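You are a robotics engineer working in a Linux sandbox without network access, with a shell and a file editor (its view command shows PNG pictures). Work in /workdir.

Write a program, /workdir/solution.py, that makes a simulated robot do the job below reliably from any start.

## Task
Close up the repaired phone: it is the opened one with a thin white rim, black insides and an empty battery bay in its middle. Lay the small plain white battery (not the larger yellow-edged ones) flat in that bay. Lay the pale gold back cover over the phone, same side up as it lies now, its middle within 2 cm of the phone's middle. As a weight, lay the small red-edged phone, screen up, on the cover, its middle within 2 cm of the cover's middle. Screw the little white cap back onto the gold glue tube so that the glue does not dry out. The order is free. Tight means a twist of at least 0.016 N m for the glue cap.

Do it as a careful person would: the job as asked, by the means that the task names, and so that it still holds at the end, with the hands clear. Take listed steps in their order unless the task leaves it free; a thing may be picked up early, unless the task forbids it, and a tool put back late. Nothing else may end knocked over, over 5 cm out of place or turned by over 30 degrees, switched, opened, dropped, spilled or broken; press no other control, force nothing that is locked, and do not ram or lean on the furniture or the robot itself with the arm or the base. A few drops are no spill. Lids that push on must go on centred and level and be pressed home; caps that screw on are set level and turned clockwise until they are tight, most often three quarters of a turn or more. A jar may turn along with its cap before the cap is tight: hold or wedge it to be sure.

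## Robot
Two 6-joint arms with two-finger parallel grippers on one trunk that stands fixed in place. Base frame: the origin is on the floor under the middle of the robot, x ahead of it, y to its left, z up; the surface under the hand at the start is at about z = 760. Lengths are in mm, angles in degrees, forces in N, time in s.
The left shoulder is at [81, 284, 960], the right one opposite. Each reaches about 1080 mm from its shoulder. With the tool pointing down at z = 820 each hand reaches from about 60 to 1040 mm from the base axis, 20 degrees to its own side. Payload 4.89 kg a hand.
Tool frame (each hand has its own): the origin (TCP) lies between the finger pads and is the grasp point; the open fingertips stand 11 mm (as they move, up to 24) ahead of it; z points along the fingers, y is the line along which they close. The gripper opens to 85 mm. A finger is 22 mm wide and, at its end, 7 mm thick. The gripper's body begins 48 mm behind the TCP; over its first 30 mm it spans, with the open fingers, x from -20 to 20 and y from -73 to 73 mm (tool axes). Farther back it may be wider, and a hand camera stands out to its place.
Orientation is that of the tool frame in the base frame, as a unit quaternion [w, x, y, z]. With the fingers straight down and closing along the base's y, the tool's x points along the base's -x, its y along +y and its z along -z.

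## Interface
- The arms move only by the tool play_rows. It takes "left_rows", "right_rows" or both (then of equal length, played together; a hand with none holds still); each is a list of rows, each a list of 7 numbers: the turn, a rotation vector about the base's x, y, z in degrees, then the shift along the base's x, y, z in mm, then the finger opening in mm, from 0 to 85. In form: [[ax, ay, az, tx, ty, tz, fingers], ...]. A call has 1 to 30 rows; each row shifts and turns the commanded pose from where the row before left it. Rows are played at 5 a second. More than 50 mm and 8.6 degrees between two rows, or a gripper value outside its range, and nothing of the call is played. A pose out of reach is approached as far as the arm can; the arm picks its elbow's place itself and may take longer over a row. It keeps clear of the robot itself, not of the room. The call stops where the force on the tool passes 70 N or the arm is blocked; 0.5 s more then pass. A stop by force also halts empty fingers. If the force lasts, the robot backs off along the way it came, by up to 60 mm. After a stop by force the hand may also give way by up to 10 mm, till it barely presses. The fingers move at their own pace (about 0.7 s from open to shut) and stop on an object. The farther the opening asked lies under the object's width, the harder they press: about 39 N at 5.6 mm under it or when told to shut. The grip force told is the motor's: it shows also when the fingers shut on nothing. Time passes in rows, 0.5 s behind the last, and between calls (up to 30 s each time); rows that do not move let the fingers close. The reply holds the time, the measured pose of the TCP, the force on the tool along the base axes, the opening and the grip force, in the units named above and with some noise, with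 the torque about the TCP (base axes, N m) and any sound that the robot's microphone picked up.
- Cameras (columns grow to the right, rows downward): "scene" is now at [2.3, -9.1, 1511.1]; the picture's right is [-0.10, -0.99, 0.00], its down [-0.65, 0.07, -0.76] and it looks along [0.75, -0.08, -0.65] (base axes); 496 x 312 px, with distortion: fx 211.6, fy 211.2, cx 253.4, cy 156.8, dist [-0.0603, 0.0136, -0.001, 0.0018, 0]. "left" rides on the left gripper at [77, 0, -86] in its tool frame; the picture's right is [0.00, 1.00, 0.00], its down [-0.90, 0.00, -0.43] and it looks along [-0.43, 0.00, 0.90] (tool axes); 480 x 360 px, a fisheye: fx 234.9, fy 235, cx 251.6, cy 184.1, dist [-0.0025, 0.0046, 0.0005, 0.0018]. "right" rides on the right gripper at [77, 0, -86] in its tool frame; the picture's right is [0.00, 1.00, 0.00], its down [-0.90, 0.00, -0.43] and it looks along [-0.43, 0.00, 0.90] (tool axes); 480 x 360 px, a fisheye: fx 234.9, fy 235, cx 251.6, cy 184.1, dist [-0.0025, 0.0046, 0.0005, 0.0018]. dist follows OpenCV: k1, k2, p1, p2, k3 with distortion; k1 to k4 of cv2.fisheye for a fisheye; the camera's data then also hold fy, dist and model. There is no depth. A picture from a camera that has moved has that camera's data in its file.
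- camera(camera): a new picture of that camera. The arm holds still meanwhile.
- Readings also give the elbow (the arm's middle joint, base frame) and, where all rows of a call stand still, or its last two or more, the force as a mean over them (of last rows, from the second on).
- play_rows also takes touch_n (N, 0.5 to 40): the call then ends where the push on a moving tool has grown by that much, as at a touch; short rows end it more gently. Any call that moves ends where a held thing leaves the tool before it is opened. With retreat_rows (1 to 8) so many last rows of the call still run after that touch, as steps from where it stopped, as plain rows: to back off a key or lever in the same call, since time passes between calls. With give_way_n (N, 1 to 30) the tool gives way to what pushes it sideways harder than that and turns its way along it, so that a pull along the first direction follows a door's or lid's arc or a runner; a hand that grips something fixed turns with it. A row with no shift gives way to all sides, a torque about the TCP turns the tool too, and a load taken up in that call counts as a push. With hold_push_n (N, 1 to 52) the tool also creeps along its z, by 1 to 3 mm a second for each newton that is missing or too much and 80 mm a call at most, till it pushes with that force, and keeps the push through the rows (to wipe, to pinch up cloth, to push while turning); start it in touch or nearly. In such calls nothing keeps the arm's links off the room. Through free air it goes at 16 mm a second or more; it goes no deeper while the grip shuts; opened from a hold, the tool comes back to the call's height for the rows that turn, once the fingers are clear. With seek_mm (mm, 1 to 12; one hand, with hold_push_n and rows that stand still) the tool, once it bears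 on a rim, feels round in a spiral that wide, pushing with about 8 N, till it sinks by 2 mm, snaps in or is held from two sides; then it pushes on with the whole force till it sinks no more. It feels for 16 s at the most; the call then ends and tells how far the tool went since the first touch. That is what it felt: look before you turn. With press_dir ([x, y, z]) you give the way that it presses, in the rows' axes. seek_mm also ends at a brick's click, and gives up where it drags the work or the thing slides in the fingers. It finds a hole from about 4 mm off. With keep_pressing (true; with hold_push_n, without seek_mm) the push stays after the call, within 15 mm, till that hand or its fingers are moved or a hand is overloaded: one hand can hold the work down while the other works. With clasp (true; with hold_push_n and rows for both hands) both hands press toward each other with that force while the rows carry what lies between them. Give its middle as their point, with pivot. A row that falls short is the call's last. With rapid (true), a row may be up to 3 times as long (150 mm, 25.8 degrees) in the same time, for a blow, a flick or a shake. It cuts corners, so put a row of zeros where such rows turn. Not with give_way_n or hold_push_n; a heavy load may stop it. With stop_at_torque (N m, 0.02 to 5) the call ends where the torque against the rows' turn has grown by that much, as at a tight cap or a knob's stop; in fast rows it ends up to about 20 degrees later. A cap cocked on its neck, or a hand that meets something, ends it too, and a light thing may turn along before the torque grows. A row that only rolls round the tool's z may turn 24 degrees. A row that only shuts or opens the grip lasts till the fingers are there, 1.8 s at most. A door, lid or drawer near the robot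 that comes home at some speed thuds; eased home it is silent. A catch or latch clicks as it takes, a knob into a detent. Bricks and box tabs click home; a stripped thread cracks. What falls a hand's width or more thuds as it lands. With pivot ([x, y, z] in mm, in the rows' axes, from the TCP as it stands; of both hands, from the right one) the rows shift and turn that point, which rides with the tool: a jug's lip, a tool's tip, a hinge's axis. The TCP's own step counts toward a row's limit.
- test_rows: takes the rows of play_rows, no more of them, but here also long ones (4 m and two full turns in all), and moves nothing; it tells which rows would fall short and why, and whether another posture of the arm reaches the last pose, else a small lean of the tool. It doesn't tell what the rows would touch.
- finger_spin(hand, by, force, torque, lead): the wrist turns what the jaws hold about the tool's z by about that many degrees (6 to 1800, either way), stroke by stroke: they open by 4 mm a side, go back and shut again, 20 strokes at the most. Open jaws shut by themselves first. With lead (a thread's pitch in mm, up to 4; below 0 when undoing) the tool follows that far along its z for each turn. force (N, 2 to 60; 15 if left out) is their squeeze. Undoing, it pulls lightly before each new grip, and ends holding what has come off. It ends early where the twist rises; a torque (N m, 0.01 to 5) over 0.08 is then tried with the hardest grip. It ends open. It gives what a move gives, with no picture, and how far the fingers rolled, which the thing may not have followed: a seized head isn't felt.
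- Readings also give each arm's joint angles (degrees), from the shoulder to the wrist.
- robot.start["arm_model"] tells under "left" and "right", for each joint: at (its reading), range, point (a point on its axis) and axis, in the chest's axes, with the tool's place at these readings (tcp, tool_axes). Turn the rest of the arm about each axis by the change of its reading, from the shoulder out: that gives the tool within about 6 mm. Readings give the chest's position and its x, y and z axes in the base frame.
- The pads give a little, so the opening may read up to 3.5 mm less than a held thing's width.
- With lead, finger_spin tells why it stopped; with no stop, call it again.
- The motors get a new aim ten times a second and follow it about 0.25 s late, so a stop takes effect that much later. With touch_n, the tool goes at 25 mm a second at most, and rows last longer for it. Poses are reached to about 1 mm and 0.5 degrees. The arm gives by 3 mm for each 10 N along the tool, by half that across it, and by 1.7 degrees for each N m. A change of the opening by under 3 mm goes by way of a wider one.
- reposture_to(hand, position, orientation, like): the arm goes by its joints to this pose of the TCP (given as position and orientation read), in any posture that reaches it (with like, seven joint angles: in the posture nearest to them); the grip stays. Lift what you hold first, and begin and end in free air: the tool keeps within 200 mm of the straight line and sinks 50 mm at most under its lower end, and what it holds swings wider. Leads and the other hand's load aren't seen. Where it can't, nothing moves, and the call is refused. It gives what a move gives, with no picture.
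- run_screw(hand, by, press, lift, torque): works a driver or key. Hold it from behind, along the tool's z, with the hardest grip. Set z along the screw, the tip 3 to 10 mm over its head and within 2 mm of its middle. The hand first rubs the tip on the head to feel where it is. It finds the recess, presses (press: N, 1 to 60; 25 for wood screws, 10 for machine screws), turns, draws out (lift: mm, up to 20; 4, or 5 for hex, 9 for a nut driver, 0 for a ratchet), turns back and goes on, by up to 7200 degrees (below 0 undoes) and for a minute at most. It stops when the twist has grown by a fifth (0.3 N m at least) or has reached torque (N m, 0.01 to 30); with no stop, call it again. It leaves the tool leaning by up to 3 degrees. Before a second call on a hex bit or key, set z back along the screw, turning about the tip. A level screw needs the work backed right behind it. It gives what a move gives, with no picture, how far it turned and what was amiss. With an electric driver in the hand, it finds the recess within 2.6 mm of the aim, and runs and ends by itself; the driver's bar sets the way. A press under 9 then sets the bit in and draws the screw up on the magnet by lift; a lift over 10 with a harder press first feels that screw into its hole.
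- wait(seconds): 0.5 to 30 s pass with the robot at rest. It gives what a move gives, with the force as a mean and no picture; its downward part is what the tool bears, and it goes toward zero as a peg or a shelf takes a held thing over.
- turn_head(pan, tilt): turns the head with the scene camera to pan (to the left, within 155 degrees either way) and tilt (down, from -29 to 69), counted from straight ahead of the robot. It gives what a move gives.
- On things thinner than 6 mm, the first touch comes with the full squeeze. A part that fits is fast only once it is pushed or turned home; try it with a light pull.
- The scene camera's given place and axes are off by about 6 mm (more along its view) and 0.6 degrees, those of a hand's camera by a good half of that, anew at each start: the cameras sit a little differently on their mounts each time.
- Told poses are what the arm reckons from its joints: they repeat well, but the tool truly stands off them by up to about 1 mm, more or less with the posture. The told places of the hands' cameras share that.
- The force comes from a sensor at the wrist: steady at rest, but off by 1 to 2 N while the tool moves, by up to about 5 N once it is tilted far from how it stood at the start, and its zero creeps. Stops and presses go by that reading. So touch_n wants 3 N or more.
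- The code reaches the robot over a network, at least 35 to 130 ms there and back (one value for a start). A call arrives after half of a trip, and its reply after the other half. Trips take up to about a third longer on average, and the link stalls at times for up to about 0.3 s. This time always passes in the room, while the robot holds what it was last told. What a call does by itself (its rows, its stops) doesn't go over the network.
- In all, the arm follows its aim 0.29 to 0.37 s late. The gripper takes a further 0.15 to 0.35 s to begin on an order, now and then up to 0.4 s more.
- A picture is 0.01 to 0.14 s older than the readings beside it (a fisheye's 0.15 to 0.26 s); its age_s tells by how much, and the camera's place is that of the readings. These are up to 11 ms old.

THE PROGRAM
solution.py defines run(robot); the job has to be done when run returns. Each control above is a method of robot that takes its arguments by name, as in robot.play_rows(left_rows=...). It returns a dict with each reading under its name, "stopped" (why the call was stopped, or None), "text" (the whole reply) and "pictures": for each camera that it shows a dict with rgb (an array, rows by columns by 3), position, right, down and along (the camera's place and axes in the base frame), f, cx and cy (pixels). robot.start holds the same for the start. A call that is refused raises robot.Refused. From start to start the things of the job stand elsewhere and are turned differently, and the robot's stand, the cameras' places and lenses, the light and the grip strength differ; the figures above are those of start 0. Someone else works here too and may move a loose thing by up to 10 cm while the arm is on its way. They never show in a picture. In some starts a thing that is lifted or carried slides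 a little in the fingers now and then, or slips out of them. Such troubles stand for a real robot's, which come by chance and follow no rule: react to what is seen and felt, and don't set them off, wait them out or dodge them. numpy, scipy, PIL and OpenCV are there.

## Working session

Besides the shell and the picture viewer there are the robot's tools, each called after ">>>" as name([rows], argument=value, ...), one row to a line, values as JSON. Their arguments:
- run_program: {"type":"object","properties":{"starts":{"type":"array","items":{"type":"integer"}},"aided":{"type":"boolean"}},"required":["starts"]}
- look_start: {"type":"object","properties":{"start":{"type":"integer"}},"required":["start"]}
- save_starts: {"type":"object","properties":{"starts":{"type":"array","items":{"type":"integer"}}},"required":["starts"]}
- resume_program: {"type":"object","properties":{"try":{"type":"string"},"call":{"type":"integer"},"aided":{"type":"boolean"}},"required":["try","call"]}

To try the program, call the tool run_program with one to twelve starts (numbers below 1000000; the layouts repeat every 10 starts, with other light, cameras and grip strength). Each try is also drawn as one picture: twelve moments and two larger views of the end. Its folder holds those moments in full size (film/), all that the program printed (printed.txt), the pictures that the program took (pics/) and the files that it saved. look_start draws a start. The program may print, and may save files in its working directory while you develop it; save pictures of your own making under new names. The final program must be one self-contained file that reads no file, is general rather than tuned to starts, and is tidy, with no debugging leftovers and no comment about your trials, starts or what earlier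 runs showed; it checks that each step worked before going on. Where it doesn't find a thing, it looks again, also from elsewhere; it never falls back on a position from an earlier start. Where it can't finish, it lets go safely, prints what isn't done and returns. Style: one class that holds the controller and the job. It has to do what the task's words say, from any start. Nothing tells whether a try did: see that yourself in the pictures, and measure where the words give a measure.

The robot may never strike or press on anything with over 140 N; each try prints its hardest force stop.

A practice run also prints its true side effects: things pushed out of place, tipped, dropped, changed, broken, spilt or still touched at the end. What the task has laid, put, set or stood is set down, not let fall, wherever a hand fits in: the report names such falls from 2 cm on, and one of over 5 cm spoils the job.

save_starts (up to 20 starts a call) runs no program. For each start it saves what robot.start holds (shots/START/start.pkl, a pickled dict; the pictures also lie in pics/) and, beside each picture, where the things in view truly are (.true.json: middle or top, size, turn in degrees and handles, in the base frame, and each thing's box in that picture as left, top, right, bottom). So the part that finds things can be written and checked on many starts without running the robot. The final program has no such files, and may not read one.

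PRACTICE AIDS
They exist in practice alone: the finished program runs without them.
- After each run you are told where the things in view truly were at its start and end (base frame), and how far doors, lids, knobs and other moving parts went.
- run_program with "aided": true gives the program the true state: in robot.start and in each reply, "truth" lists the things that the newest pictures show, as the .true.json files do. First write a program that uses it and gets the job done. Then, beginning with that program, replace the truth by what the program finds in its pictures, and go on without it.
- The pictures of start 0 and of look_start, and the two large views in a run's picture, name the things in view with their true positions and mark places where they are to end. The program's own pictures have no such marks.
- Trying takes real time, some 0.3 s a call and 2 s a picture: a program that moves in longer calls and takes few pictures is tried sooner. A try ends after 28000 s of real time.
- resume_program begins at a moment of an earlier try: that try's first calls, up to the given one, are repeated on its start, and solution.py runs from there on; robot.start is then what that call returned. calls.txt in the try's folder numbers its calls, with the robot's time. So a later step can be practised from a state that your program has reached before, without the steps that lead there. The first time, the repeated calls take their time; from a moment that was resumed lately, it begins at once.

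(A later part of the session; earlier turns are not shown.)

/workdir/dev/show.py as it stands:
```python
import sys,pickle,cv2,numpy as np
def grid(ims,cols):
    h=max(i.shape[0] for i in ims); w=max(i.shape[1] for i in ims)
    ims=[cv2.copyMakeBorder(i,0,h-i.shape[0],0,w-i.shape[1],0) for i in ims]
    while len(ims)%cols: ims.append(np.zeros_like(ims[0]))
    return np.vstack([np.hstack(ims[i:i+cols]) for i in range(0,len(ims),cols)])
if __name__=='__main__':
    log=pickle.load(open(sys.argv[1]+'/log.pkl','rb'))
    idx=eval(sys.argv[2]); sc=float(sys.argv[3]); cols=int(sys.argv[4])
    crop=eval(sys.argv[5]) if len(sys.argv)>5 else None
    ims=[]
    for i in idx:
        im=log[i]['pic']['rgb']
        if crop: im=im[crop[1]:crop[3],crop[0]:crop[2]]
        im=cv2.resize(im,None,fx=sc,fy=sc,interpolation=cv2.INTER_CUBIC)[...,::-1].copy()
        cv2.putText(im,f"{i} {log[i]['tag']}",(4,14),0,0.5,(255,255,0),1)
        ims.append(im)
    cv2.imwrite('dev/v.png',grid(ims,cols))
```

```bash
cd /workdir; sed -n 400,800p src/p2.py
```

```text
        for hand in reversed(SIDES):
            level = self.feel_table(hand)
            if abs(level - self.table) < 3.5:
                self.mount[hand] = calibrate(views[hand], MIDDLE[hand], level, 0.0)[0]
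                levels.append(level)
        self.table = float(np.mean(levels or self.table))
        return True

    # ----- taking and laying things

    def room(self, thing, points):
        """The distance from some points to the nearest other thing that stands up to their height."""
        others = [(other, self.places[other.name]) for other in THINGS
                  if other is not thing and other.name in self.places]
        return min([gap_to(other, frame, points) for other, frame in others
                    if corners(other, frame)[:, 2].max() > points[:, 2].min() + 2.5], default=999.0)

    def free_spots(self, thing, near):
        """Poses for a thing at a spot of the cloth where it has room, turned every way."""
        edge = self.table_edge[0, 3]
        spots = np.array(list(product(edge + np.arange(110, 291, 30), range(-150, 201, 35), [self.table])))
        best = max(spots, key=lambda spot: min(115, self.room(thing, spot[None]))
                   - 0.05 * np.linalg.norm(spot[:2] - near[:2]))
        return [pose(best, yaw) for yaw in range(0, 360, 45)]

    def grasp_cost(self, thing, frame, grasp):
        """A grasp is the worse where the fingers lack room, stand at unlike heights or missed before."""
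        take = frame @ grasp.tool
        cost = grasp.cost + 10 * max(0.0, 4 - self.room(thing, finger_prints(take, grasp.opening)))
        cost += 200 * abs(take[2, 1])
        cost += sum(40 * np.exp(-apart(take, tool) / 15) * abs(take[:3, 1] @ tool[:3, 1])
                    for tool in self.missed.get(thing.name, ()))
        if thing is BATTERY:  # so thin that, lying aslant, it is best taken at its higher end
            cost -= 15 * np.clip(frame[2, :2] @ grasp.tool[:2, 3], -1, 1)
        return cost

    def plan(self, thing, frame, goals, hands=tuple(SIDES)):
        """The best hand, grasp and goal to bring a thing from its pose to one of the goals, or None."""
        best, least = None, np.inf
        costed = [(self.grasp_cost(thing, frame, grasp), grasp) for grasp in grasps(thing, frame)]
        for (cost, grasp), hand, goal in product(sorted(costed, key=lambda item: item[0]), hands, goals):
            if cost >= least:
                break
            take, lay = frame @ grasp.tool, goal @ grasp.tool
            if self.reaches(hand, take, lay, *(raised(tool, self.table + HOVER) for tool in (take, lay))):
                cost += (abs(spin_between(hand, take, lay)) + abs(arm_at(hand, take).roll)) / 50
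                cost += apart(take, self.tool(hand)) / 100 + max(0.0, 8 - self.clearance(hand, take))
                if cost < least:
                    best, least = (hand, grasp, goal), cost
        return best

    def pick(self, hand, thing, frame, grasp):
        """Take hold of a thing. The fingertips feel for the surface first, to grip at the right depth."""
        take = frame @ grasp.tool
        dip = grasp.tips - take[2, 2] * (fingertip(grasp.width) - fingertip(grasp.opening))
        height = corners(thing, frame)[:, 2].max() - finger_prints(take, grasp.opening)[:, 2].min()
        self.travel(hand, raised(take, self.table + HOVER))
        self.grip[hand] = grasp.opening
        self.move(hand, shifted(take, UP * (max(height, 10) + 5)), step=20, within=0.7)
        touched = self.lower(hand, self.tool(hand)[2, 3] - take[2, 3] + dip + 3.5)
        rise = max(-1.5, self.tool(hand)[2, 3] + dip - take[2, 3]) if touched else 0.0
        self.move(hand, shifted(take, UP * rise), within=0.5)

        seen, met = fit_about([self.view(hand)], thing, frame, (4, 4, 0.5, 0.5, 0.5, 3), 7, self.covers(thing))
        if met < 0.45 or apart(seen, frame) > 4:
            raise Trouble(f'the {thing.name} is not where it was')
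        self.missed.setdefault(thing.name, []).append(take)
        if grasp.tips + rise > thing.size[2] - 0.8:
            raise Trouble(f'the fingers cannot get down beside the {thing.name}')
        self.move(hand, shifted(take, (*(seen - frame)[:2, 3], rise)), within=0.7)
        self.fingers(hand, grasp.shut)
        if abs(self.readings[hand + '_opening'] - grasp.width) > (grasp.width - grasp.shut) / 2:
            self.fingers(hand, grasp.opening)
            raise Trouble(f'the fingers missed the {thing.name}')
        inside = relative(self.tool(hand), seen)
        inside[1, 3] = np.linalg.inv(grasp.tool)[1, 3]  # shutting centres it between the fingers
        self.held[hand] = Hold(thing, inside, grasp)
        del self.places[thing.name], self.missed[thing.name]

    def carry(self, hand, goal):
        """Bring a held thing to a pose, keeping it just over the other things."""
        thing, inside, _ = self.held[hand]
        tool = goal @ np.linalg.inv(inside)
        tops = [corners(other, self.places[other.name])[:, 2].max()
                for other in THINGS if other.name in self.places]
        hang = max(end[2, 3] - corners(thing, end @ inside)[:, 2].min() for end in (self.tool(hand), tool))
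        self.travel(hand, tool, max(tops + [self.table + 21]) + 12 + hang)

    def check_hold(self, hand):
        """Measure how a held thing sits in the fingers. Gives the picture."""
        hold, view = self.held[hand], self.view(hand)
        if hold.thing is not CAP:
            lengthwise = abs(hold.inside[1, 1]) > 0.5
            slack = (4, 1, 3, 1, 4, 1) if lengthwise else (1, 4, 3, 4, 1, 1)
            frame, met = fit_about([view], hold.thing, self.held_pose(hand), slack, 7)
            if met < 0.4:
                raise Trouble(f'the {hold.thing.name} does not sit well in the fingers')
            self.held[hand] = hold._replace(inside=relative(view.tool, frame))
        return view

    def set_down(self, hand, goal):
        """Lower a held thing onto its goal till it touches, let go of it and lift the hand off."""
        thing, inside, grasp = self.held[hand]
        tool = goal @ np.linalg.inv(inside)
        self.move(hand, raised(tool, self.tool(hand)[2, 3]), shifted(tool, UP * 9), step=15, within=0.5)
        if not self.lower(hand, 19):
            self.lower(hand, MAT + 10)
        self.places[thing.name] = self.held_pose(hand)
        del self.held[hand]
        self.fingers(hand, min(85, grasp.width + 10))
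        self.move(hand, shifted(self.tool(hand), UP * 25), step=10)

    def bring(self, thing, goals, base=None):
        """Take a thing and lay it at one of the goals, or else where the other hand can take it on."""
        frame = self.places[thing.name]
        plan = self.plan(thing, frame, goals)
        if plan is None:
            plan, base = self.plan(thing, frame, self.free_spots(thing, (560, 30))), None
        if plan is None:
            raise Trouble(f'the {thing.name} is out of reach')
        hand, grasp, goal = plan
        self.pick(hand, thing, frame, grasp)
        self.lay(hand, goal, base)

    def lay(self, hand, goal, base=None):
        """Carry a held thing to its goal and set it down; `base` is the thing that it is to lie on."""
        thing = self.held[hand].thing
        aside = 55 if thing is COVER and base is not None else 0  # from right above it hides the phone
        self.carry(hand, shifted(goal, (0, aside, 14)))
        view = self.check_hold(hand)
        if base is not None:
            before, covers = self.places[base.name], self.covers(base) + [(thing, self.held_pose(hand))]
            now, met = fit([view], base, before, (2, 2, 0.3, 0.3, 0.3, 1), covers, reach=3.0)
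            if met < 0.35:
                raise Trouble(f'the {base.name} is not where it was')
            self.places[base.name] = now
            goal = levelled(now) @ relative(levelled(before), goal)
        self.set_down(hand, goal)

    def let_go(self):
        """Lay down whatever is held and lift the hands clear."""
        if apart(self.tool('left'), self.tool('right')) < 170:
            self.withdraw(min(SIDES, key=lambda hand: self.tool(hand)[2, 2]))
        for hand in sorted(self.held, key=lambda hand: self.held[hand].thing is TUBE):
            thing, inside, _ = self.held[hand]
            if thing is TUBE:
                self.lay_tube(hand)
                continue
            tools = [spot @ np.linalg.inv(inside) for spot in self.free_spots(thing, self.tool(hand)[:3, 3])]
            tool = min(tools, key=lambda tool: abs(spin_between(hand, self.tool(hand), tool))
                       + 360 * (not self.reaches(hand, tool)))
            self.carry(hand, shifted(tool @ inside, UP * 14))
            self.set_down(hand, tool @ inside)
        for hand in SIDES:
            self.move(hand, raised(self.tool(hand), self.table + HOVER))

    # ----- the phone

    def overlap(self, thing, other):
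        """Whether, seen from above, two things overlap where they were seen last."""
        if thing.name not in self.places or other.name not in self.places:
            return False
        shares = np.array(list(product(np.linspace(-0.5, 0.5, 5), repeat=3)))
        return gap_to(other, self.places[other.name], apply(self.places[thing.name], shares * thing.size)) == 0

    def seat(self, thing):
        seat = SEATS[thing.name]
        return levelled(self.places[seat.base.name]) @ seat.frame

    def seated(self, thing):
        """Whether a thing was in its place in the stack when it was seen last."""
        seat = SEATS[thing.name]
        if thing.name not in self.places or seat.base.name not in self.places:
            return False
        error = relative(self.seat(thing), self.places[thing.name])
        askew = abs(wrap(2 * heading(error[:3, 0]))) / 2
        return (max(np.linalg.norm(error[:2, 3]), askew - 1) < seat.off
                and tilt(error) < seat.tilt and abs(error[2, 3]) < 4)

    def stack_up(self, thing):
        goals = [self.seat(thing) @ pose(yaw=yaw) for yaw in ((0,) if thing is BATTERY else (0, 180))]
        self.bring(thing, goals, SEATS[thing.name].base)

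    def set_aside(self, thing):
        self.bring(thing, self.free_spots(thing, self.places[thing.name][:3, 3]))

    def close_phone(self):
        """Check the stack from the bottom up and mend the first fault. Tells whether there was none."""
        if not self.overlap(COVER, OPENED_PHONE):
            self.find(OPENED_PHONE)
            self.find(BATTERY)
            if not self.seated(BATTERY):
                self.stack_up(BATTERY)
                return False
        self.find(COVER)
        if self.seated(COVER) and self.seated(BATTERY):
            self.find(RED_PHONE)
            if self.seated(RED_PHONE):
                return True
            self.stack_up(RED_PHONE)
        elif self.overlap(RED_PHONE, COVER):
            self.find(RED_PHONE)
            self.set_aside(RED_PHONE)
        elif self.overlap(COVER, OPENED_PHONE) or self.places[COVER.name][2, 3] > self.table + MAT + 3:
            self.set_aside(COVER)
        elif self.seated(BATTERY):
            self.stack_up(COVER)
        return False

    # ----- the glue

    def stand_tube(self, hand):
        """Hold the tube upright in front of the robot, with the hand pointing back at it."""
        at, yaw = np.array([560, 30 * SIDES[hand], self.table + 100]), 25 * SIDES[hand]
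        self.carry(hand, downward(at - UP * 55, yaw) @ self.held[hand].inside)
        self.check_hold(hand)
        tool = downward(at, yaw, 90)
        axis = (tool @ self.held[hand].inside)[:3, 0]
        tool[:3, :3] = Rotation.from_rotvec(np.cross(axis, UP)).as_matrix() @ tool[:3, :3]
        self.move(hand, tool)
        self.check_hold(hand)

    def lay_tube(self, hand):
        """Lay the held tube back where it came from."""
        tool = self.tool(hand)
        if tool[2, 2] > -0.8:
            self.move(hand, downward((*tool[:2, 3], self.table + 55), yaw_of(tool)))
        goal = self.tube_home @ lie_of(TUBE, self.held_pose(hand))[0]
        self.carry(hand, shifted(goal, UP * 14))
        self.set_down(hand, goal)

    def withdraw(self, hand):
        """Lift a hand off the upright tube and take it aside."""
        if hand not in self.held:
            self.fingers(hand, 30)
        above = raised(self.tool(hand), self.table + 195)
        self.move(hand, above, step=15)
        self.move(hand, downward((540, 280 * SIDES[hand], above[2, 3]), yaw_of(above)))

    def find_neck(self, hand, holder, yaw):
        """Where the rim of the closed cap belongs on the upright tube, seen from above."""
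        guess, views = pose((self.held_pose(holder) @ NECK)[:3, 3]), []
        above = downward(guess[:3, 3] + UP * 58, yaw)
        self.move(hand, downward((*self.tool(hand)[:2, 3], above[2, 3]), yaw))
        for x in (-70, -40):
            self.move(hand, above @ pose((x, 0, 0)))
            views.append(self.view(hand))
        tip = NOZZLE if hand in self.held else CAP
        neck, met = fit_about(views, tip, guess, (4, 4, 1, 0.3, 0.3, 0.3), 4)
        if met < 0.4:
            raise Trouble(f'the {tip.name} was not found on the upright tube')
        return pose(neck[:3, 3])

    def seat_cap(self, hand, closed):
        """Lower the held cap over the nozzle. If it stands on the needle, try a little to the side."""
        for offset in ((0, 0), (2, 0), (-2, 0), (0, 2), (0, -2), (4, 0), (-4, 0)):
            self.move(hand, shifted(closed @ pose((*offset, 0)), UP * 26), step=15, within=0.4)
            if self.lower(hand, 32) and self.tool(hand)[2, 3] < closed[2, 3] + 9:
                return
            self.move(hand, raised(self.tool(hand), closed[2, 3] + 26), step=10)
        raise Trouble('the cap does not go onto the neck')

    def grip_cap(self, hand, closed):
        """Take hold of the cap that sits on the upright tube."""
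        self.grip[hand] = 30.0
        self.move(hand, shifted(closed, UP * 26), step=15, within=0.4)
        if self.lower(hand, 24):
            raise Trouble('the fingers cannot get down beside the glue cap')
        self.fingers(hand, 6)
        if self.readings[hand + '_opening'] < 8:
            raise Trouble('the fingers missed the glue cap')

    def tighten(self, hand):
        """Start the cap on its thread, then turn it till it holds against the twist twice in a row."""
        self.play(hand, [(0, 0, -8, 0, 0, 0)] * 23, hold_push_n=2.5)
        self.held.pop(hand, None)
        for _ in range(5):
            stopped = self.call(self.robot.finger_spin, hand=hand, by=540, force=15, torque=0.05, lead=1)
            if 'twist' in stopped and abs(self.readings['fingers rolled']) < 15:
                self.cap_tight = True
                return
        raise Trouble('the cap does not get tight')

    def turn_tube(self, hand, holder):
        """Turn the upright tube half round by its cap, so that its label is on top when it lies again."""
        self.fingers(hand, 6)
        tube, grasp = self.held_pose(holder), self.held.pop(holder).grasp
        self.held[hand] = Hold(TUBE, relative(self.tool(hand), tube), grasp._replace(width=10, shut=6))
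        self.fingers(holder, grasp.opening)
        self.move(hand, self.tool(hand) @ pose(yaw=180), within=1.0)
        self.fingers(holder, grasp.shut)
        self.held[holder] = Hold(TUBE, relative(self.tool(holder), self.held_pose(hand)), grasp)
        del self.held[hand]

    def screw_on(self, hand, holder, on_back):
        """With the tube upright in one hand, close it with the other."""
        yaw = yaw_of(self.tool(holder)) + 130
        neck = self.find_neck(hand, holder, yaw)
        if hand in self.held:
            closed = downward((0, 0, 0), yaw)
            self.seat_cap(hand, shifted(closed, (neck - closed @ self.held[hand].inside)[:3, 3]))
        else:
            self.grip_cap(hand, neck @ pose(yaw=yaw) @ grasps(CAP, neck)[0].tool)
        if not self.cap_tight:
            self.tighten(hand)
        if on_back:
            self.turn_tube(hand, holder)
        self.withdraw(hand)

    def close_glue(self):
        """Check that the tube is closed and lies as it did, or work toward that. Tells whether it did."""
        tube = self.find(TUBE)
        tip = apply(tube @ NECK, list(product([0], (-2.5, 2.5), (3, 8, 13, 18)))) + UP * 3.5
        capped, on_back = colour_share(self.closeups, tip, 'white') > 0.4, tilt(tube) > 90
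        self.cap_tight &= capped
        home = self.tube_home
        if home is None:
            home = pose((*tube[:2, 3], self.table), heading(tube[:3, 0]))
        if self.cap_tight and not on_back:
            if apart(tube, home) < 20 and angle_between(tube[:3, 0], home[:3, 0]) < 18:
                return True
            self.bring(TUBE, [home])
            return False

        goals = [home @ lie_of(TUBE, tube)[0]]
        plan = self.plan(TUBE, tube, goals, ['left']) or self.plan(TUBE, tube, goals, ['right'])
        if plan is None:
            self.tube_home = home
            self.bring(TUBE, goals)
            return False
        holder, hand = plan[0], OTHER[plan[0]]
        if not capped and not self.take_cap(hand):
            return False
        self.pick(holder, TUBE, tube, plan[1])
        self.tube_home = home
        self.stand_tube(holder)
        self.screw_on(hand, holder, on_back)
        self.lay_tube(holder)
        return False

    def take_cap(self, hand):
        """Take the cap and hold it ready, or first stand it where this hand can. Tells whether it is held."""
        cap = self.find(CAP)
        ready = [pose((560, 280 * SIDES[hand], self.table + 33), yaw) for yaw in range(0, 360, 30)]
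        plan = self.plan(CAP, cap, ready, [hand]) if tilt(cap) < 45 else None
        if plan is None:
            self.bring(CAP, self.free_spots(CAP, (560, 30)))
            return False
        self.pick(hand, CAP, cap, plan[1])
        self.carry(hand, plan[2])
        return True

    # ----- all of it

    def rest(self):
        for hand in SIDES:
            self.park(hand)
        return True

    def recover(self):
        for _ in range(6):
            try:
                return self.let_go()
            except Trouble as trouble:
                print(f'While letting go, {trouble}.')

    def achieve(self, step, rounds):
        """Repeat a step, each time with empty hands, till it tells that its aim is met."""
        for _ in range(rounds):
            try:
                if self.held:
                    self.let_go()
                while self.fallen:
                    self.find(self.fallen.pop())
                if step():
                    return True
            except Trouble as trouble:
                print(f'{str(trouble).capitalize()}.')
                self.recover()
        return False

    def run(self):
        done = dict.fromkeys(('closing the phone and weighting it', 'capping the glue tube'), False)
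        if self.achieve(self.survey, 3):
            for aim, step in zip(done, (self.close_phone, self.close_glue)):
                done[aim] = self.achieve(step, 20)
            self.achieve(self.rest, 3)
        undone = [aim for aim in done if not done[aim]]
        print(f'Not done: {"; ".join(undone)}.' if undone else 'All done.')


def run(robot):
    Job(robot).run()
```

```bash
cd /workdir; cat dev/wrap.py dev/build.sh dev/tr.py dev/lg.py dev/rd.py dev/ed.py; ls runs | tail -30
```

```text
# ======== DEV WRAPPER
import pickle, time, traceback
np.set_printoptions(precision=1, suppress=True, linewidth=200)
DBG = []
def dbg(*a):
    DBG.append(' '.join(str(x) for x in a))
def short(f):
    r = Rotation.from_matrix(f[:3, :3]).as_euler('ZYX', degrees=True)
    return np.r_[f[:3, 3], r]
class Proxy:
    def __init__(s, robot):
        s.r = robot; s.start = robot.start; s.Refused = robot.Refused; s.log = [('start', {}, robot.start)]
    def __getattr__(s, name):
        f = getattr(s.r, name)
        def g(**kw):
            try: rep = f(**kw)
            except s.Refused as e:
                s.log.append((name, kw, str(e))); raise
            s.log.append((name, kw, rep))
            if 'leant' in rep.get('text', '') or 'struck' in rep.get('text', ''): dbg('  LEANT', [l for l in rep['text'].split('\n') if 'leant' in l or 'struck' in l])
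            if rep.get('stopped') and 'as much as was asked' not in rep['stopped']: dbg(f'  [{len(s.log)-1}] t={rep.get("t")} {name}: {rep["stopped"][:90]}', rep.get('fingers rolled', ''))
            return rep
        return g
def trace(name, show):
    f = globals()[name]
    def g(*a, **k):
        out = f(*a, **k); dbg(show(out, *a, **k)); return out
    globals()[name] = g
def tracem(name, show):
    f = getattr(Job, name)
    def g(self, *a, **k):
        try: out = f(self, *a, **k)
        except Trouble as t:
            dbg(f'[{len(self.robot.log)-1}] {name} TROUBLE {t}'); raise
        dbg(f'[{len(self.robot.log)-1}]', show(self, out, *a, **k)); return out
    setattr(Job, name, g)
trace('recognise', lambda o, v, th, *a: f'  recognise {th.name} {o[0]:.2f} {short(o[1])}')
trace('calibrate', lambda o, *a: f'  calibrate {short(o[0])} {o[1]:.1f} {o[2]}')
_fit = fit
def fit(views, thing, guess, slack, covers=(), reach=6.0):
    out = _fit(views, thing, guess, slack, covers, reach)
    import sys
    who = sys._getframe(1).f_code.co_name
    if who not in ('recognise', 'candidates', '<genexpr>', '<listcomp>', 'fit_about'): dbg(f'  fit in {who} {thing.name} met {out[1]:.2f} d={short(relative(guess, out[0]))}')
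    return out
trace('fit_about', lambda o, v, th, g, *a: f'  about {th.name} met {o[1]:.2f} d={short(relative(g, o[0]))}')
trace('colour_share', lambda o, *a: f'  share {o:.2f}')
tracem('find_borders', lambda s, o: f'borders {short(s.curtain)[:4]} {short(s.table_edge)[:4]}')
tracem('pick', lambda s, o, h, th, f, g: f'picked {th.name} {h} {short(g.tool)} open {s.readings[h+"_opening"]} F {s.readings[h+"_gripper_force"]} tool {short(s.tool(h))}')
tracem('lower', lambda s, o, h, d: f'lower {d:.1f} {o} z={s.tool(h)[2,3]:.1f} tips={s.tool(h)[2,3]-fingertip(s.readings[h+"_opening"]):.1f} F={s.readings[h+"_force"]}')
tracem('set_down', lambda s, o, h, g: f'set down goal {short(g)}')
tracem('survey', lambda s, o: 'survey ' + ' '.join(f'{k}{short(v)[:4]}' for k, v in s.places.items()))
tracem('feel_table', lambda s, o, *a: f'table felt {o:.1f}')
tracem('find_neck', lambda s, o, *a: f'neck {o[:3,3]}')
def run(robot):
    p = Proxy(robot); t = time.process_time()
    job = Job(p)
    try:
        if 'SETUP' in globals(): SETUP(job)
        else: job.run()
    except Exception:
        print(traceback.format_exc()[-900:])
    print(f'calls {len(p.log)} t {job.readings["t"]} cpu {time.process_time()-t:.0f}')
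    open('dbg.txt', 'w').write('\n'.join(DBG) + '\n')
    if not globals().get('REPLAY'): pickle.dump(p.log, open('log.pkl', 'wb'))
#!/bin/bash
# build.sh final | dev [extra.py]
cd /workdir
if [ "$1" = final ]; then cat src/p1.py src/p2.py > solution.py; else cat src/p1.py src/p2.py dev/wrap.py $2 > solution.py; fi
python3 -c "import ast;ast.parse(open('solution.py').read())" && wc -l solution.py
"""dbg.txt merged with truth of aided runs: tr.py RUN from to"""
import sys,pickle,re
run=sys.argv[1]; a,b=int(sys.argv[2]),int(sys.argv[3])
log=pickle.load(open(f'/workdir/runs/{run}/log.pkl','rb'))
N={'spare battery':'bat','back cover':'cov','opened phone':'opn','phone':'red','glue tube':'tub','glue cap':'cap'}
last={}; ev={}
for i,(n,kw,rep) in enumerate(log):
    if isinstance(rep,dict) and rep.get('truth'):
        for t in rep['truth']:
            if t.get('name') in N:
                k=N[t['name']]; v='[%d,%d z%d-%d y%d t%d]'%(*t['centre'][:2],*t.get('foot_top_z',(0,0)),t['yaw'],t['tilt'])
                if last.get(k)!=v: ev.setdefault(i,[]).append(f'{k}{v}'); last[k]=v
cur=0; done=set()
for l in open(f'/workdir/runs/{run}/dbg.txt'):
    m=re.search(r'\[(\d+)\] ',l[:12])
    if m: cur=int(m.group(1))
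    if m:
        for i in sorted(ev):
            if i<=cur and i not in done:
                done.add(i)
                if a<=i<=b: print(f'    TRUE[{i}]',' '.join(ev[i]))
    if a<=cur<=b: print(re.sub(r' +',' ',l.rstrip())[:150])
import sys,os,pickle; sys.path[:0]=['/workdir/dev','/workdir/src']
import numpy as np
exec(open('/workdir/src/p1.py').read()+open('/workdir/src/p2.py').read())
from show import grid
np.set_printoptions(precision=1,suppress=True,linewidth=200)
def short(f): return np.r_[f[:3,3],Rotation.from_matrix(f[:3,:3]).as_euler('ZYX',degrees=True)]
def toolof(rd,h):
    w,x,y,z=rd[h+'_orientation']; o=pose(rd[h+'_position']); o[:3,:3]=Rotation.from_quat((x,y,z,w)).as_matrix(); return o
def load(run,calfrom=None):
    """views by call number, table height"""
    log=pickle.load(open(f'/workdir/runs/{run}/log.pkl','rb')); rd={}; V={}; H={}
    for i,(name,kw,rep) in enumerate(log):
        if isinstance(rep,str): continue
        if name=='camera':
            h=kw['camera']; V[i]=make_view(rep['pictures'][h],toolof(rd,h),rd[h+'_opening']); H[i]=h
        else: rd.update(rep)
    c=f'/workdir/runs/{calfrom or run}/cal.pkl'
    if os.path.exists(c): C=pickle.load(open(c,'rb'))
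    else:
        C={h:calibrate([V[i] for i in V if H[i]==h][:5],(620,y),760,10) for h,y in (('right',-80),('left',220))}; pickle.dump(C,open(c,'wb'))
    return {i:v._replace(eye=v.eye@C[H[i]][0]) for i,v in V.items()},np.mean([c[1] for c in C.values()]),log
def overlay(v,thing,frame,sc=4,covers=(),pad=12):
    pts,n,tg,st=find_edges(v,thing.edges,frame,covers,1.0); px=project(v,apply(frame,pts))
    lo=np.maximum(px.min(0)-pad,0).astype(int); hi=(px.max(0)+pad).astype(int)
    im=cv2.resize(v.rgb[lo[1]:hi[1],lo[0]:hi[0]],None,fx=sc,fy=sc,interpolation=cv2.INTER_CUBIC).clip(0,255).astype(np.uint8)[...,::-1].copy()
    for p,t,s in zip(px,tg,st):
        a=tuple(((p-lo+.5)*sc).astype(int)); b=tuple(((t-lo+.5)*sc).astype(int))
        cv2.circle(im,a,1,(0,255,0) if s>0.03 else (255,0,255),-1)
        if s>0.03: cv2.line(im,a,b,(255,255,0),1)
    return im
def pic(v,sc=1,label=''):
    im=cv2.resize(v.rgb,None,fx=sc,fy=sc,interpolation=cv2.INTER_CUBIC).clip(0,255).astype(np.uint8)[...,::-1].copy(); cv2.putText(im,str(label),(4,16),0,.6,(255,255,0),2); return im
def out(ims,cols): cv2.imwrite('/workdir/dev/v.png',grid(ims,cols))
if __name__=='__main__':
    V,z,log=load(sys.argv[1]); idx=eval(sys.argv[2]); idx=[i for i in idx if i in V]
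    out([pic(V[i],float(sys.argv[3]),i) for i in idx],int(sys.argv[4]))
import sys; sys.path[:0]=['/workdir/dev']
from lg import *
log=pickle.load(open(f'/workdir/runs/{sys.argv[1]}/log.pkl','rb')); h=sys.argv[2]
for i in eval(sys.argv[3]):
    n,kw,rep=log[i]
    if isinstance(rep,str) or h+'_position' not in rep: print(i,n); continue
    t=toolof(rep,h); g=rep[h+'_opening']
    print(i,n[:4],short(t),'g',g,'gF',rep[h+'_gripper_force'],'tip %.1f'%finger_prints(t,g)[:,2].min(),'F',rep[h+'_force'],(rep['stopped'] or '')[:70])
class Ed:
    def __init__(s,p): s.p=p; s.s=open(p).read()
    def __call__(s,a,b):
        assert s.s.count(a)==1,(s.s.count(a),a)
        s.s=s.s.replace(a,b); open(s.p,'w').write(s.s)
p1=Ed('/workdir/src/p1.py'); p2=Ed('/workdir/src/p2.py')
004_start5
004_start6
004_start7
004_start8
004_start9
005_start0
006_start0
007_start0
008_start0
009_start0
010_start20
010_start21
010_start22
010_start23
010_start24
010_start25
010_start26
010_start27
010_start28
010_start29
011_start0
012_start0
013_start0
014_start0
014_start2
014_start9
015_start32
015_start33
015_start34
015_start39
```

```bash
cd /workdir; cat runs/015_start33/printed.txt; python3 dev/tr.py 015_start33 50 330 | grep -v recognise | head -150
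```

```text
The fingers missed the battery.
The fingers missed the battery.
The back cover slipped out of the fingers.
The back cover slipped out of the fingers.
The fingers missed the battery.
The red phone slipped out of the fingers.
The back cover is out of reach.
The left hand was stopped: stopped in row 12 (left hand): the arm was blocked (forearm on something outside); the commanded pose is now the measured one.
The back cover is out of reach.
The back cover was not found.
The battery was not found.
The left hand was stopped: stopped in row 13 (left hand): the arm was blocked (forearm on something outside); the commanded pose is now the measured one.
The left hand was stopped: stopped in row 14 (left hand): the arm was blocked (forearm on something outside); the commanded pose is now the measured one.
The battery was not found.
The battery was not found.
The battery was not found.
The battery is not where it was.
The glue cap slipped out of the fingers.
The glue cap slipped out of the fingers.
The glue cap slipped out of the fingers.
The glue tube slipped out of the fingers.
The glue tube slipped out of the fingers.
The fingers missed the glue cap.
The glue tube slipped out of the fingers.
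The glue tube slipped out of the fingers.
The glue cap slipped out of the fingers.
Not done: closing the phone and weighting it.
calls 1457 t 2453.4 cpu 180
[57] lower 23.1 True z=775.3 tips=760.6 F=[-0.5, -0.3, 0.4]
 about battery met 0.92 d=[-0.3 -0.7 -0.2 0.3 0.1 0. ]
    TRUE[65] bat[428,331 z760-764 y-144 t0]
[65] picked battery left [ -0. 0. 19.5 180. 0. 180. ] open 58.1 F 31.2 tool [ 427.2 331.6 780.6 125.7 -0.1 -179.9]
 about battery met 0.96 d=[-0.3 -0.3 -0.9 0.1 -0.1 -0.1]
 fit in lay opened phone met 0.90 d=[-0.9 0.1 -0.1 -0.1 -0. 0. ]
    TRUE[66] bat[808,126 z789-793 y-90 t0]
    TRUE[68] bat[807,126 z785-789 y-90 t0]
    TRUE[69] bat[805,126 z785-790 y-90 t0]
    TRUE[70] bat[806,126 z785-789 y-90 t0]
    TRUE[71] bat[807,126 z778-782 y-90 t0]
[71] lower 19.0 True z=799.2 tips=780.1 F=[-0.2, 0.2, 0.3]
    TRUE[72] bat[807,126 z775-780 y-90 t0]
[73] set down goal [805.1 125.5 776.2 0.1 0. 0. ]
[84] lower 22.8 True z=796.7 tips=781.8 F=[0.5, -0.3, 0.7]
 about battery met 0.85 d=[ 0.3 0.8 -0.3 -0.6 0.1 0.1]
    TRUE[90] bat[807,123 z775-780 y-90 t0] opn[825,125 z772-779 y-90 t0]
    TRUE[91] bat[807,124 z775-780 y-90 t0]
[91] pick TROUBLE the fingers missed the battery
[105] lower 23.9 True z=795.3 tips=782.7 F=[-0.1, 0.2, 0.0]
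 about battery met 0.72 d=[-0.2 1.5 -0. -0.9 -0.1 -0.1]
    TRUE[109] bat[803,124 z775-780 y-90 t0] opn[822,125 z772-779 y-90 t0]
    TRUE[110] bat[806,124 z775-780 y-90 t0]
[110] pick TROUBLE the fingers missed the battery
[126] lower 23.5 True z=771.7 tips=761.0 F=[0.0, -0.1, -0.2]
 about back cover met 0.83 d=[ 1.2 1. -0.1 0. 0. -0. ]
[131] picked back cover left [ -0. 0. 16. 180. 0. 180.] open 73.3 F 31.5 tool [ 483.7 56.4 777.3 -179.8 -0.2 180. ]
    TRUE[132] cov[693,146 z760-787 y-89 t9]
 [132] t=245.7 play_rows: stopped in row 11 (left hand): the held thing left the tool; the commanded pose is now the
[151] lower 27.8 False z=777.0 tips=766.1 F=[0.0, 0.3, -0.6]
 about back cover met 0.78 d=[ 1. 0.9 -0.4 -0.1 0.5 -0. ]
    TRUE[159] cov[692,146 z760-788 y-89 t9]
[159] picked back cover left [ -0. 0. 16. 180. 0. 180.] open 73.3 F 31.8 tool [ 690.6 145.8 787.2 -178.3 9.1 179.9]
    TRUE[160] cov[620,138 z760-766 y-90 t0]
 [160] t=288.7 play_rows: stopped in row 5 (left hand): the held thing left the tool; the commanded pose is now the
[177] lower 23.3 True z=797.4 tips=782.7 F=[0.3, 0.0, 0.8]
 about battery met 0.79 d=[-0.9 -0.4 -0. -0.7 -0. 0.1]
    TRUE[181] bat[806,119 z775-780 y-90 t0] opn[822,124 z772-779 y-90 t0]
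    TRUE[182] bat[806,120 z775-780 y-90 t0]
[182] pick TROUBLE the fingers missed the battery
[198] lower 23.7 True z=771.7 tips=761.0 F=[0.5, 0.4, 0.6]
 about back cover met 0.82 d=[-0.4 0.2 -0.4 -0. 0.2 -0. ]
    TRUE[203] cov[620,137 z760-766 y-90 t0]
[203] picked back cover left [ -0. 0. 16. 180. 0. 180.] open 72.8 F 31.4 tool [ 620. 136.6 777. -179.4 0.3 179.8]
 about back cover met 0.81 d=[-0. -0.1 0.2 -0. 0.1 -0.2]
 fit in lay opened phone met 0.91 d=[-0.3 -0.2 0. -0.1 -0.1 0. ]
    TRUE[204] cov[822,179 z793-799 y-90 t0]
    TRUE[206] cov[821,124 z787-795 y-90 t1]
    TRUE[207] cov[821,124 z780-787 y-90 t0]
[207] lower 19.0 True z=797.3 tips=782.1 F=[-0.1, 0.4, 0.5]
    TRUE[208] cov[821,124 z779-786 y-90 t0]
[209] set down goal [821.9 123.5 779.8 0.7 0. 0. ]
[222] lower 25.3 True z=774.5 tips=761.1 F=[0.7, 0.8, 0.7]
 about red phone met 0.99 d=[-0.1 -0.4 0.4 -0. -0. 0. ]
    TRUE[225] red[553,-157 z760-771 y-90 t0]
[225] picked red phone left [ -4. 0. 20.2 180. 0. 180. ] open 62.0 F 30.9 tool [ 550. -157.2 781.2 -179.4 0. 179.9]
 about red phone met 0.83 d=[-0.2 -0.1 -0.3 0.1 0.6 0.1]
 fit in lay back cover met 0.91 d=[ 0.2 0. -0. 0.1 0. -0. ]
    TRUE[226] red[821,124 z795-806 y-90 t0]
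    TRUE[228] red[821,123 z789-802 y-89 t1]
    TRUE[229] red[821,124 z789-801 y-90 t1]
    TRUE[230] bat[806,120 z776-780 y-90 t0] cov[821,124 z780-786 y-90 t0] red[821,124 z783-795 y-90 t1]
[230] lower 19.0 True z=805.4 tips=787.2 F=[0.0, 0.0, 0.1]
    TRUE[231] bat[806,120 z775-780 y-90 t0] cov[821,123 z779-786 y-89 t1] red[821,124 z780-792 y-89 t1]
[232] set down goal [821.8 123.2 780.8 0.7 0. 0. ]
[243] lower 25.2 False z=791.7 tips=778.3 F=[0.5, 0.2, -0.2]
 about red phone met 0.92 d=[ 0.1 0.7 -0.1 0.1 -0.2 -0. ]
    TRUE[246] cov[821,125 z779-786 y-89 t0] red[821,122 z781-792 y-89 t0]
[246] picked red phone left [ -4. 0. 20.2 180. 0. 180. ] open 62.0 F 31.6 tool [ 818.3 122.1 804.9 -178.9 -0.2 -179.8]
    TRUE[247] cov[762,130 z764-809 y-89 t16] opn[822,125 z772-779 y-90 t0] red[704,128 z760-794 y-90 t12]
 [247] t=418.7 play_rows: stopped in row 8 (left hand): the held thing left the tool; the commanded pose is now the
 LEANT ['the left forearm leant on something, up to 63 N']
    TRUE[297] red[1048,-283 z780-788 y-92 t0] red[1064,-186 z772-779 y-87 t0]
    TRUE[298] red[704,128 z760-794 y-90 t12]
```

```bash
cd /workdir; python3 dev/tr.py 015_start33 40 300 | grep -E "recognise|set down|TROUBLE|picked" | head -70; python3 dev/lg.py 015_start33 'range(72,84)' 2 2
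```

```text
 recognise opened phone 0.91 [824.5 126.5 772.2 0.2 0. 0. ]
 recognise battery 0.78 [428.2 332.3 760.6 -54. 0. 0. ]
[65] picked battery left [ -0. 0. 19.5 180. 0. 180. ] open 58.1 F 31.2 tool [ 427.2 331.6 780.6 125.7 -0.1 -179.9]
[73] set down goal [805.1 125.5 776.2 0.1 0. 0. ]
 recognise opened phone 0.86 [824.2 126.4 772.3 0.4 0. 0. ]
 recognise battery 0.86 [804.3 125.3 778.6 -0.4 2.9 -2. ]
[91] pick TROUBLE the fingers missed the battery
 recognise opened phone 0.85 [824.5 124.3 772.3 0.6 0. 0. ]
 recognise battery 0.72 [804.4 123.3 779.3 -0.7 3.3 -3.7]
[110] pick TROUBLE the fingers missed the battery
 recognise opened phone 0.83 [821.3 123.7 772.6 0.6 0. 0. ]
 recognise battery 0.70 [803.5 122.9 776.4 0.8 -0.6 -1.1]
 recognise back cover 0.79 [482.4 55.5 760.4 0.2 0. 0. ]
[131] picked back cover left [ -0. 0. 16. 180. 0. 180.] open 73.3 F 31.5 tool [ 483.7 56.4 777.3 -179.8 -0.2 180. ]
 recognise back cover 0.22 [789.4 217.8 760.7 90.6 0. 0. ]
 recognise back cover 0.79 [692.6 144.7 771.7 1.8 -9.9 1.4]
 recognise back cover 0.80 [692.4 145. 771.3 1.7 -9.2 0.4]
[159] picked back cover left [ -0. 0. 16. 180. 0. 180.] open 73.3 F 31.8 tool [ 690.6 145.8 787.2 -178.3 9.1 179.9]
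 recognise back cover 0.73 [620.3 136.9 760.5 0.6 0. 0. ]
 recognise opened phone 0.87 [822.1 124.5 772.4 0.6 0. 0. ]
 recognise battery 0.79 [802.7 122.8 782. -0.2 5.6 -2.4]
[182] pick TROUBLE the fingers missed the battery
 recognise opened phone 0.92 [822.3 123.7 772.2 0.8 0. 0. ]
 recognise battery 0.76 [804.7 119.7 775.8 0.4 0.1 0.3]
 recognise back cover 0.76 [620.2 137. 760.6 0.7 0. 0. ]
[203] picked back cover left [ -0. 0. 16. 180. 0. 180.] open 72.8 F 31.4 tool [ 620. 136.6 777. -179.4 0.3 179.8]
[209] set down goal [821.9 123.5 779.8 0.7 0. 0. ]
 recognise back cover 0.64 [821.6 123.2 779.8 0.6 -0.4 -0.4]
 recognise red phone 0.89 [ 554. -157.3 759.4 0.2 0. 0. ]
[225] picked red phone left [ -4. 0. 20.2 180. 0. 180. ] open 62.0 F 30.9 tool [ 550. -157.2 781.2 -179.4 0. 179.9]
[232] set down goal [821.8 123.2 780.8 0.7 0. 0. ]
 recognise back cover 0.75 [817.5 122.2 761.2 179.3 -3.7 -5.7]
 recognise red phone 0.60 [821.5 122.5 780.6 1.2 0.6 0. ]
[246] picked red phone left [ -4. 0. 20.2 180. 0. 180. ] open 62.0 F 31.6 tool [ 818.3 122.1 804.9 -178.9 -0.2 -179.8]
 recognise red phone 0.70 [706.3 128.1 771.7 0.6 -11.1 0.6]
 recognise red phone 0.90 [705. 128.8 771.6 0.5 -12.2 -0.4]
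 recognise back cover 0.15 [808.1 151.5 760.7 151.6 0. 0. ]
 recognise back cover 0.24 [ 801.3 134.3 760.7 -179.5 0. 0. ]
 recognise back cover 0.23 [ 854.4 215.5 760.7 -116.4 0. 0. ]
 recognise back cover 0.27 [ 801.1 121.8 759.5 -177.8 13. 19.5]
 recognise back cover 0.40 [932.8 298.3 778.2 6.3 4.2 -1.9]
 recognise back cover 0.39 [938.5 290.4 784.9 3. 2.4 -0.5]
 recognise back cover 0.33 [ 937.8 301.9 771.2 -173.7 -4.5 -3.7]
 recognise back cover 0.49 [ 939.1 290.8 784.1 -176.9 -1.8 0.4]
 recognise opened phone 0.23 [806.1 126.9 772.6 -2.5 0. 0. ]
 recognise opened phone 0.41 [805.1 124.9 772.5 -0.1 0. 0. ]
 recognise opened phone 0.46 [ 923.3 299.4 772.7 -174.8 0. 0. ]
 recognise battery 0.31 [796.5 123.6 802.3 6. -10.8 12.1]
 recognise battery 0.24 [780.1 55.9 760.7 87.8 0. 0. ]
 recognise battery 0.33 [932.1 304.1 784.5 177.2 10.6 7.4]
 recognise battery 0.39 [940.1 301.6 786.6 92.8 6.7 -4.7]
 recognise battery 0.28 [779.6 198.3 772. -89.4 -6.2 7.6]
 recognise battery 0.30 [787.1 133.5 794.9 90.3 -0.7 -14.9]
 recognise battery 0.31 [779.8 193.4 776.4 -91.3 -8.4 16.7]
 recognise battery 0.29 [778.4 198.1 760.7 -86.8 0. 0. ]
 recognise battery 0.22 [999.3 244.1 779.1 -3.7 -11.6 11.7]
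 recognise battery 0.20 [1003.2 280.8 760.7 -6.4 0. 0. ]
 recognise battery 0.35 [798. 135.3 788.4 1.6 -9.7 -3.7]
 recognise battery 0.22 [779.6 57.9 760.7 88.4 0. 0. ]
 recognise battery 0.38 [1001.2 156.8 773.5 -19.3 -0.6 -10.7]
 recognise battery 0.37 [1068.1 144.3 790.6 -6.4 9.2 -5.4]
 recognise battery 0.27 [ 941.8 308.3 760.6 -176.7 0. 0. ]
 recognise battery 0.48 [940.1 302.2 785. 91. 6.1 -2.9]
```

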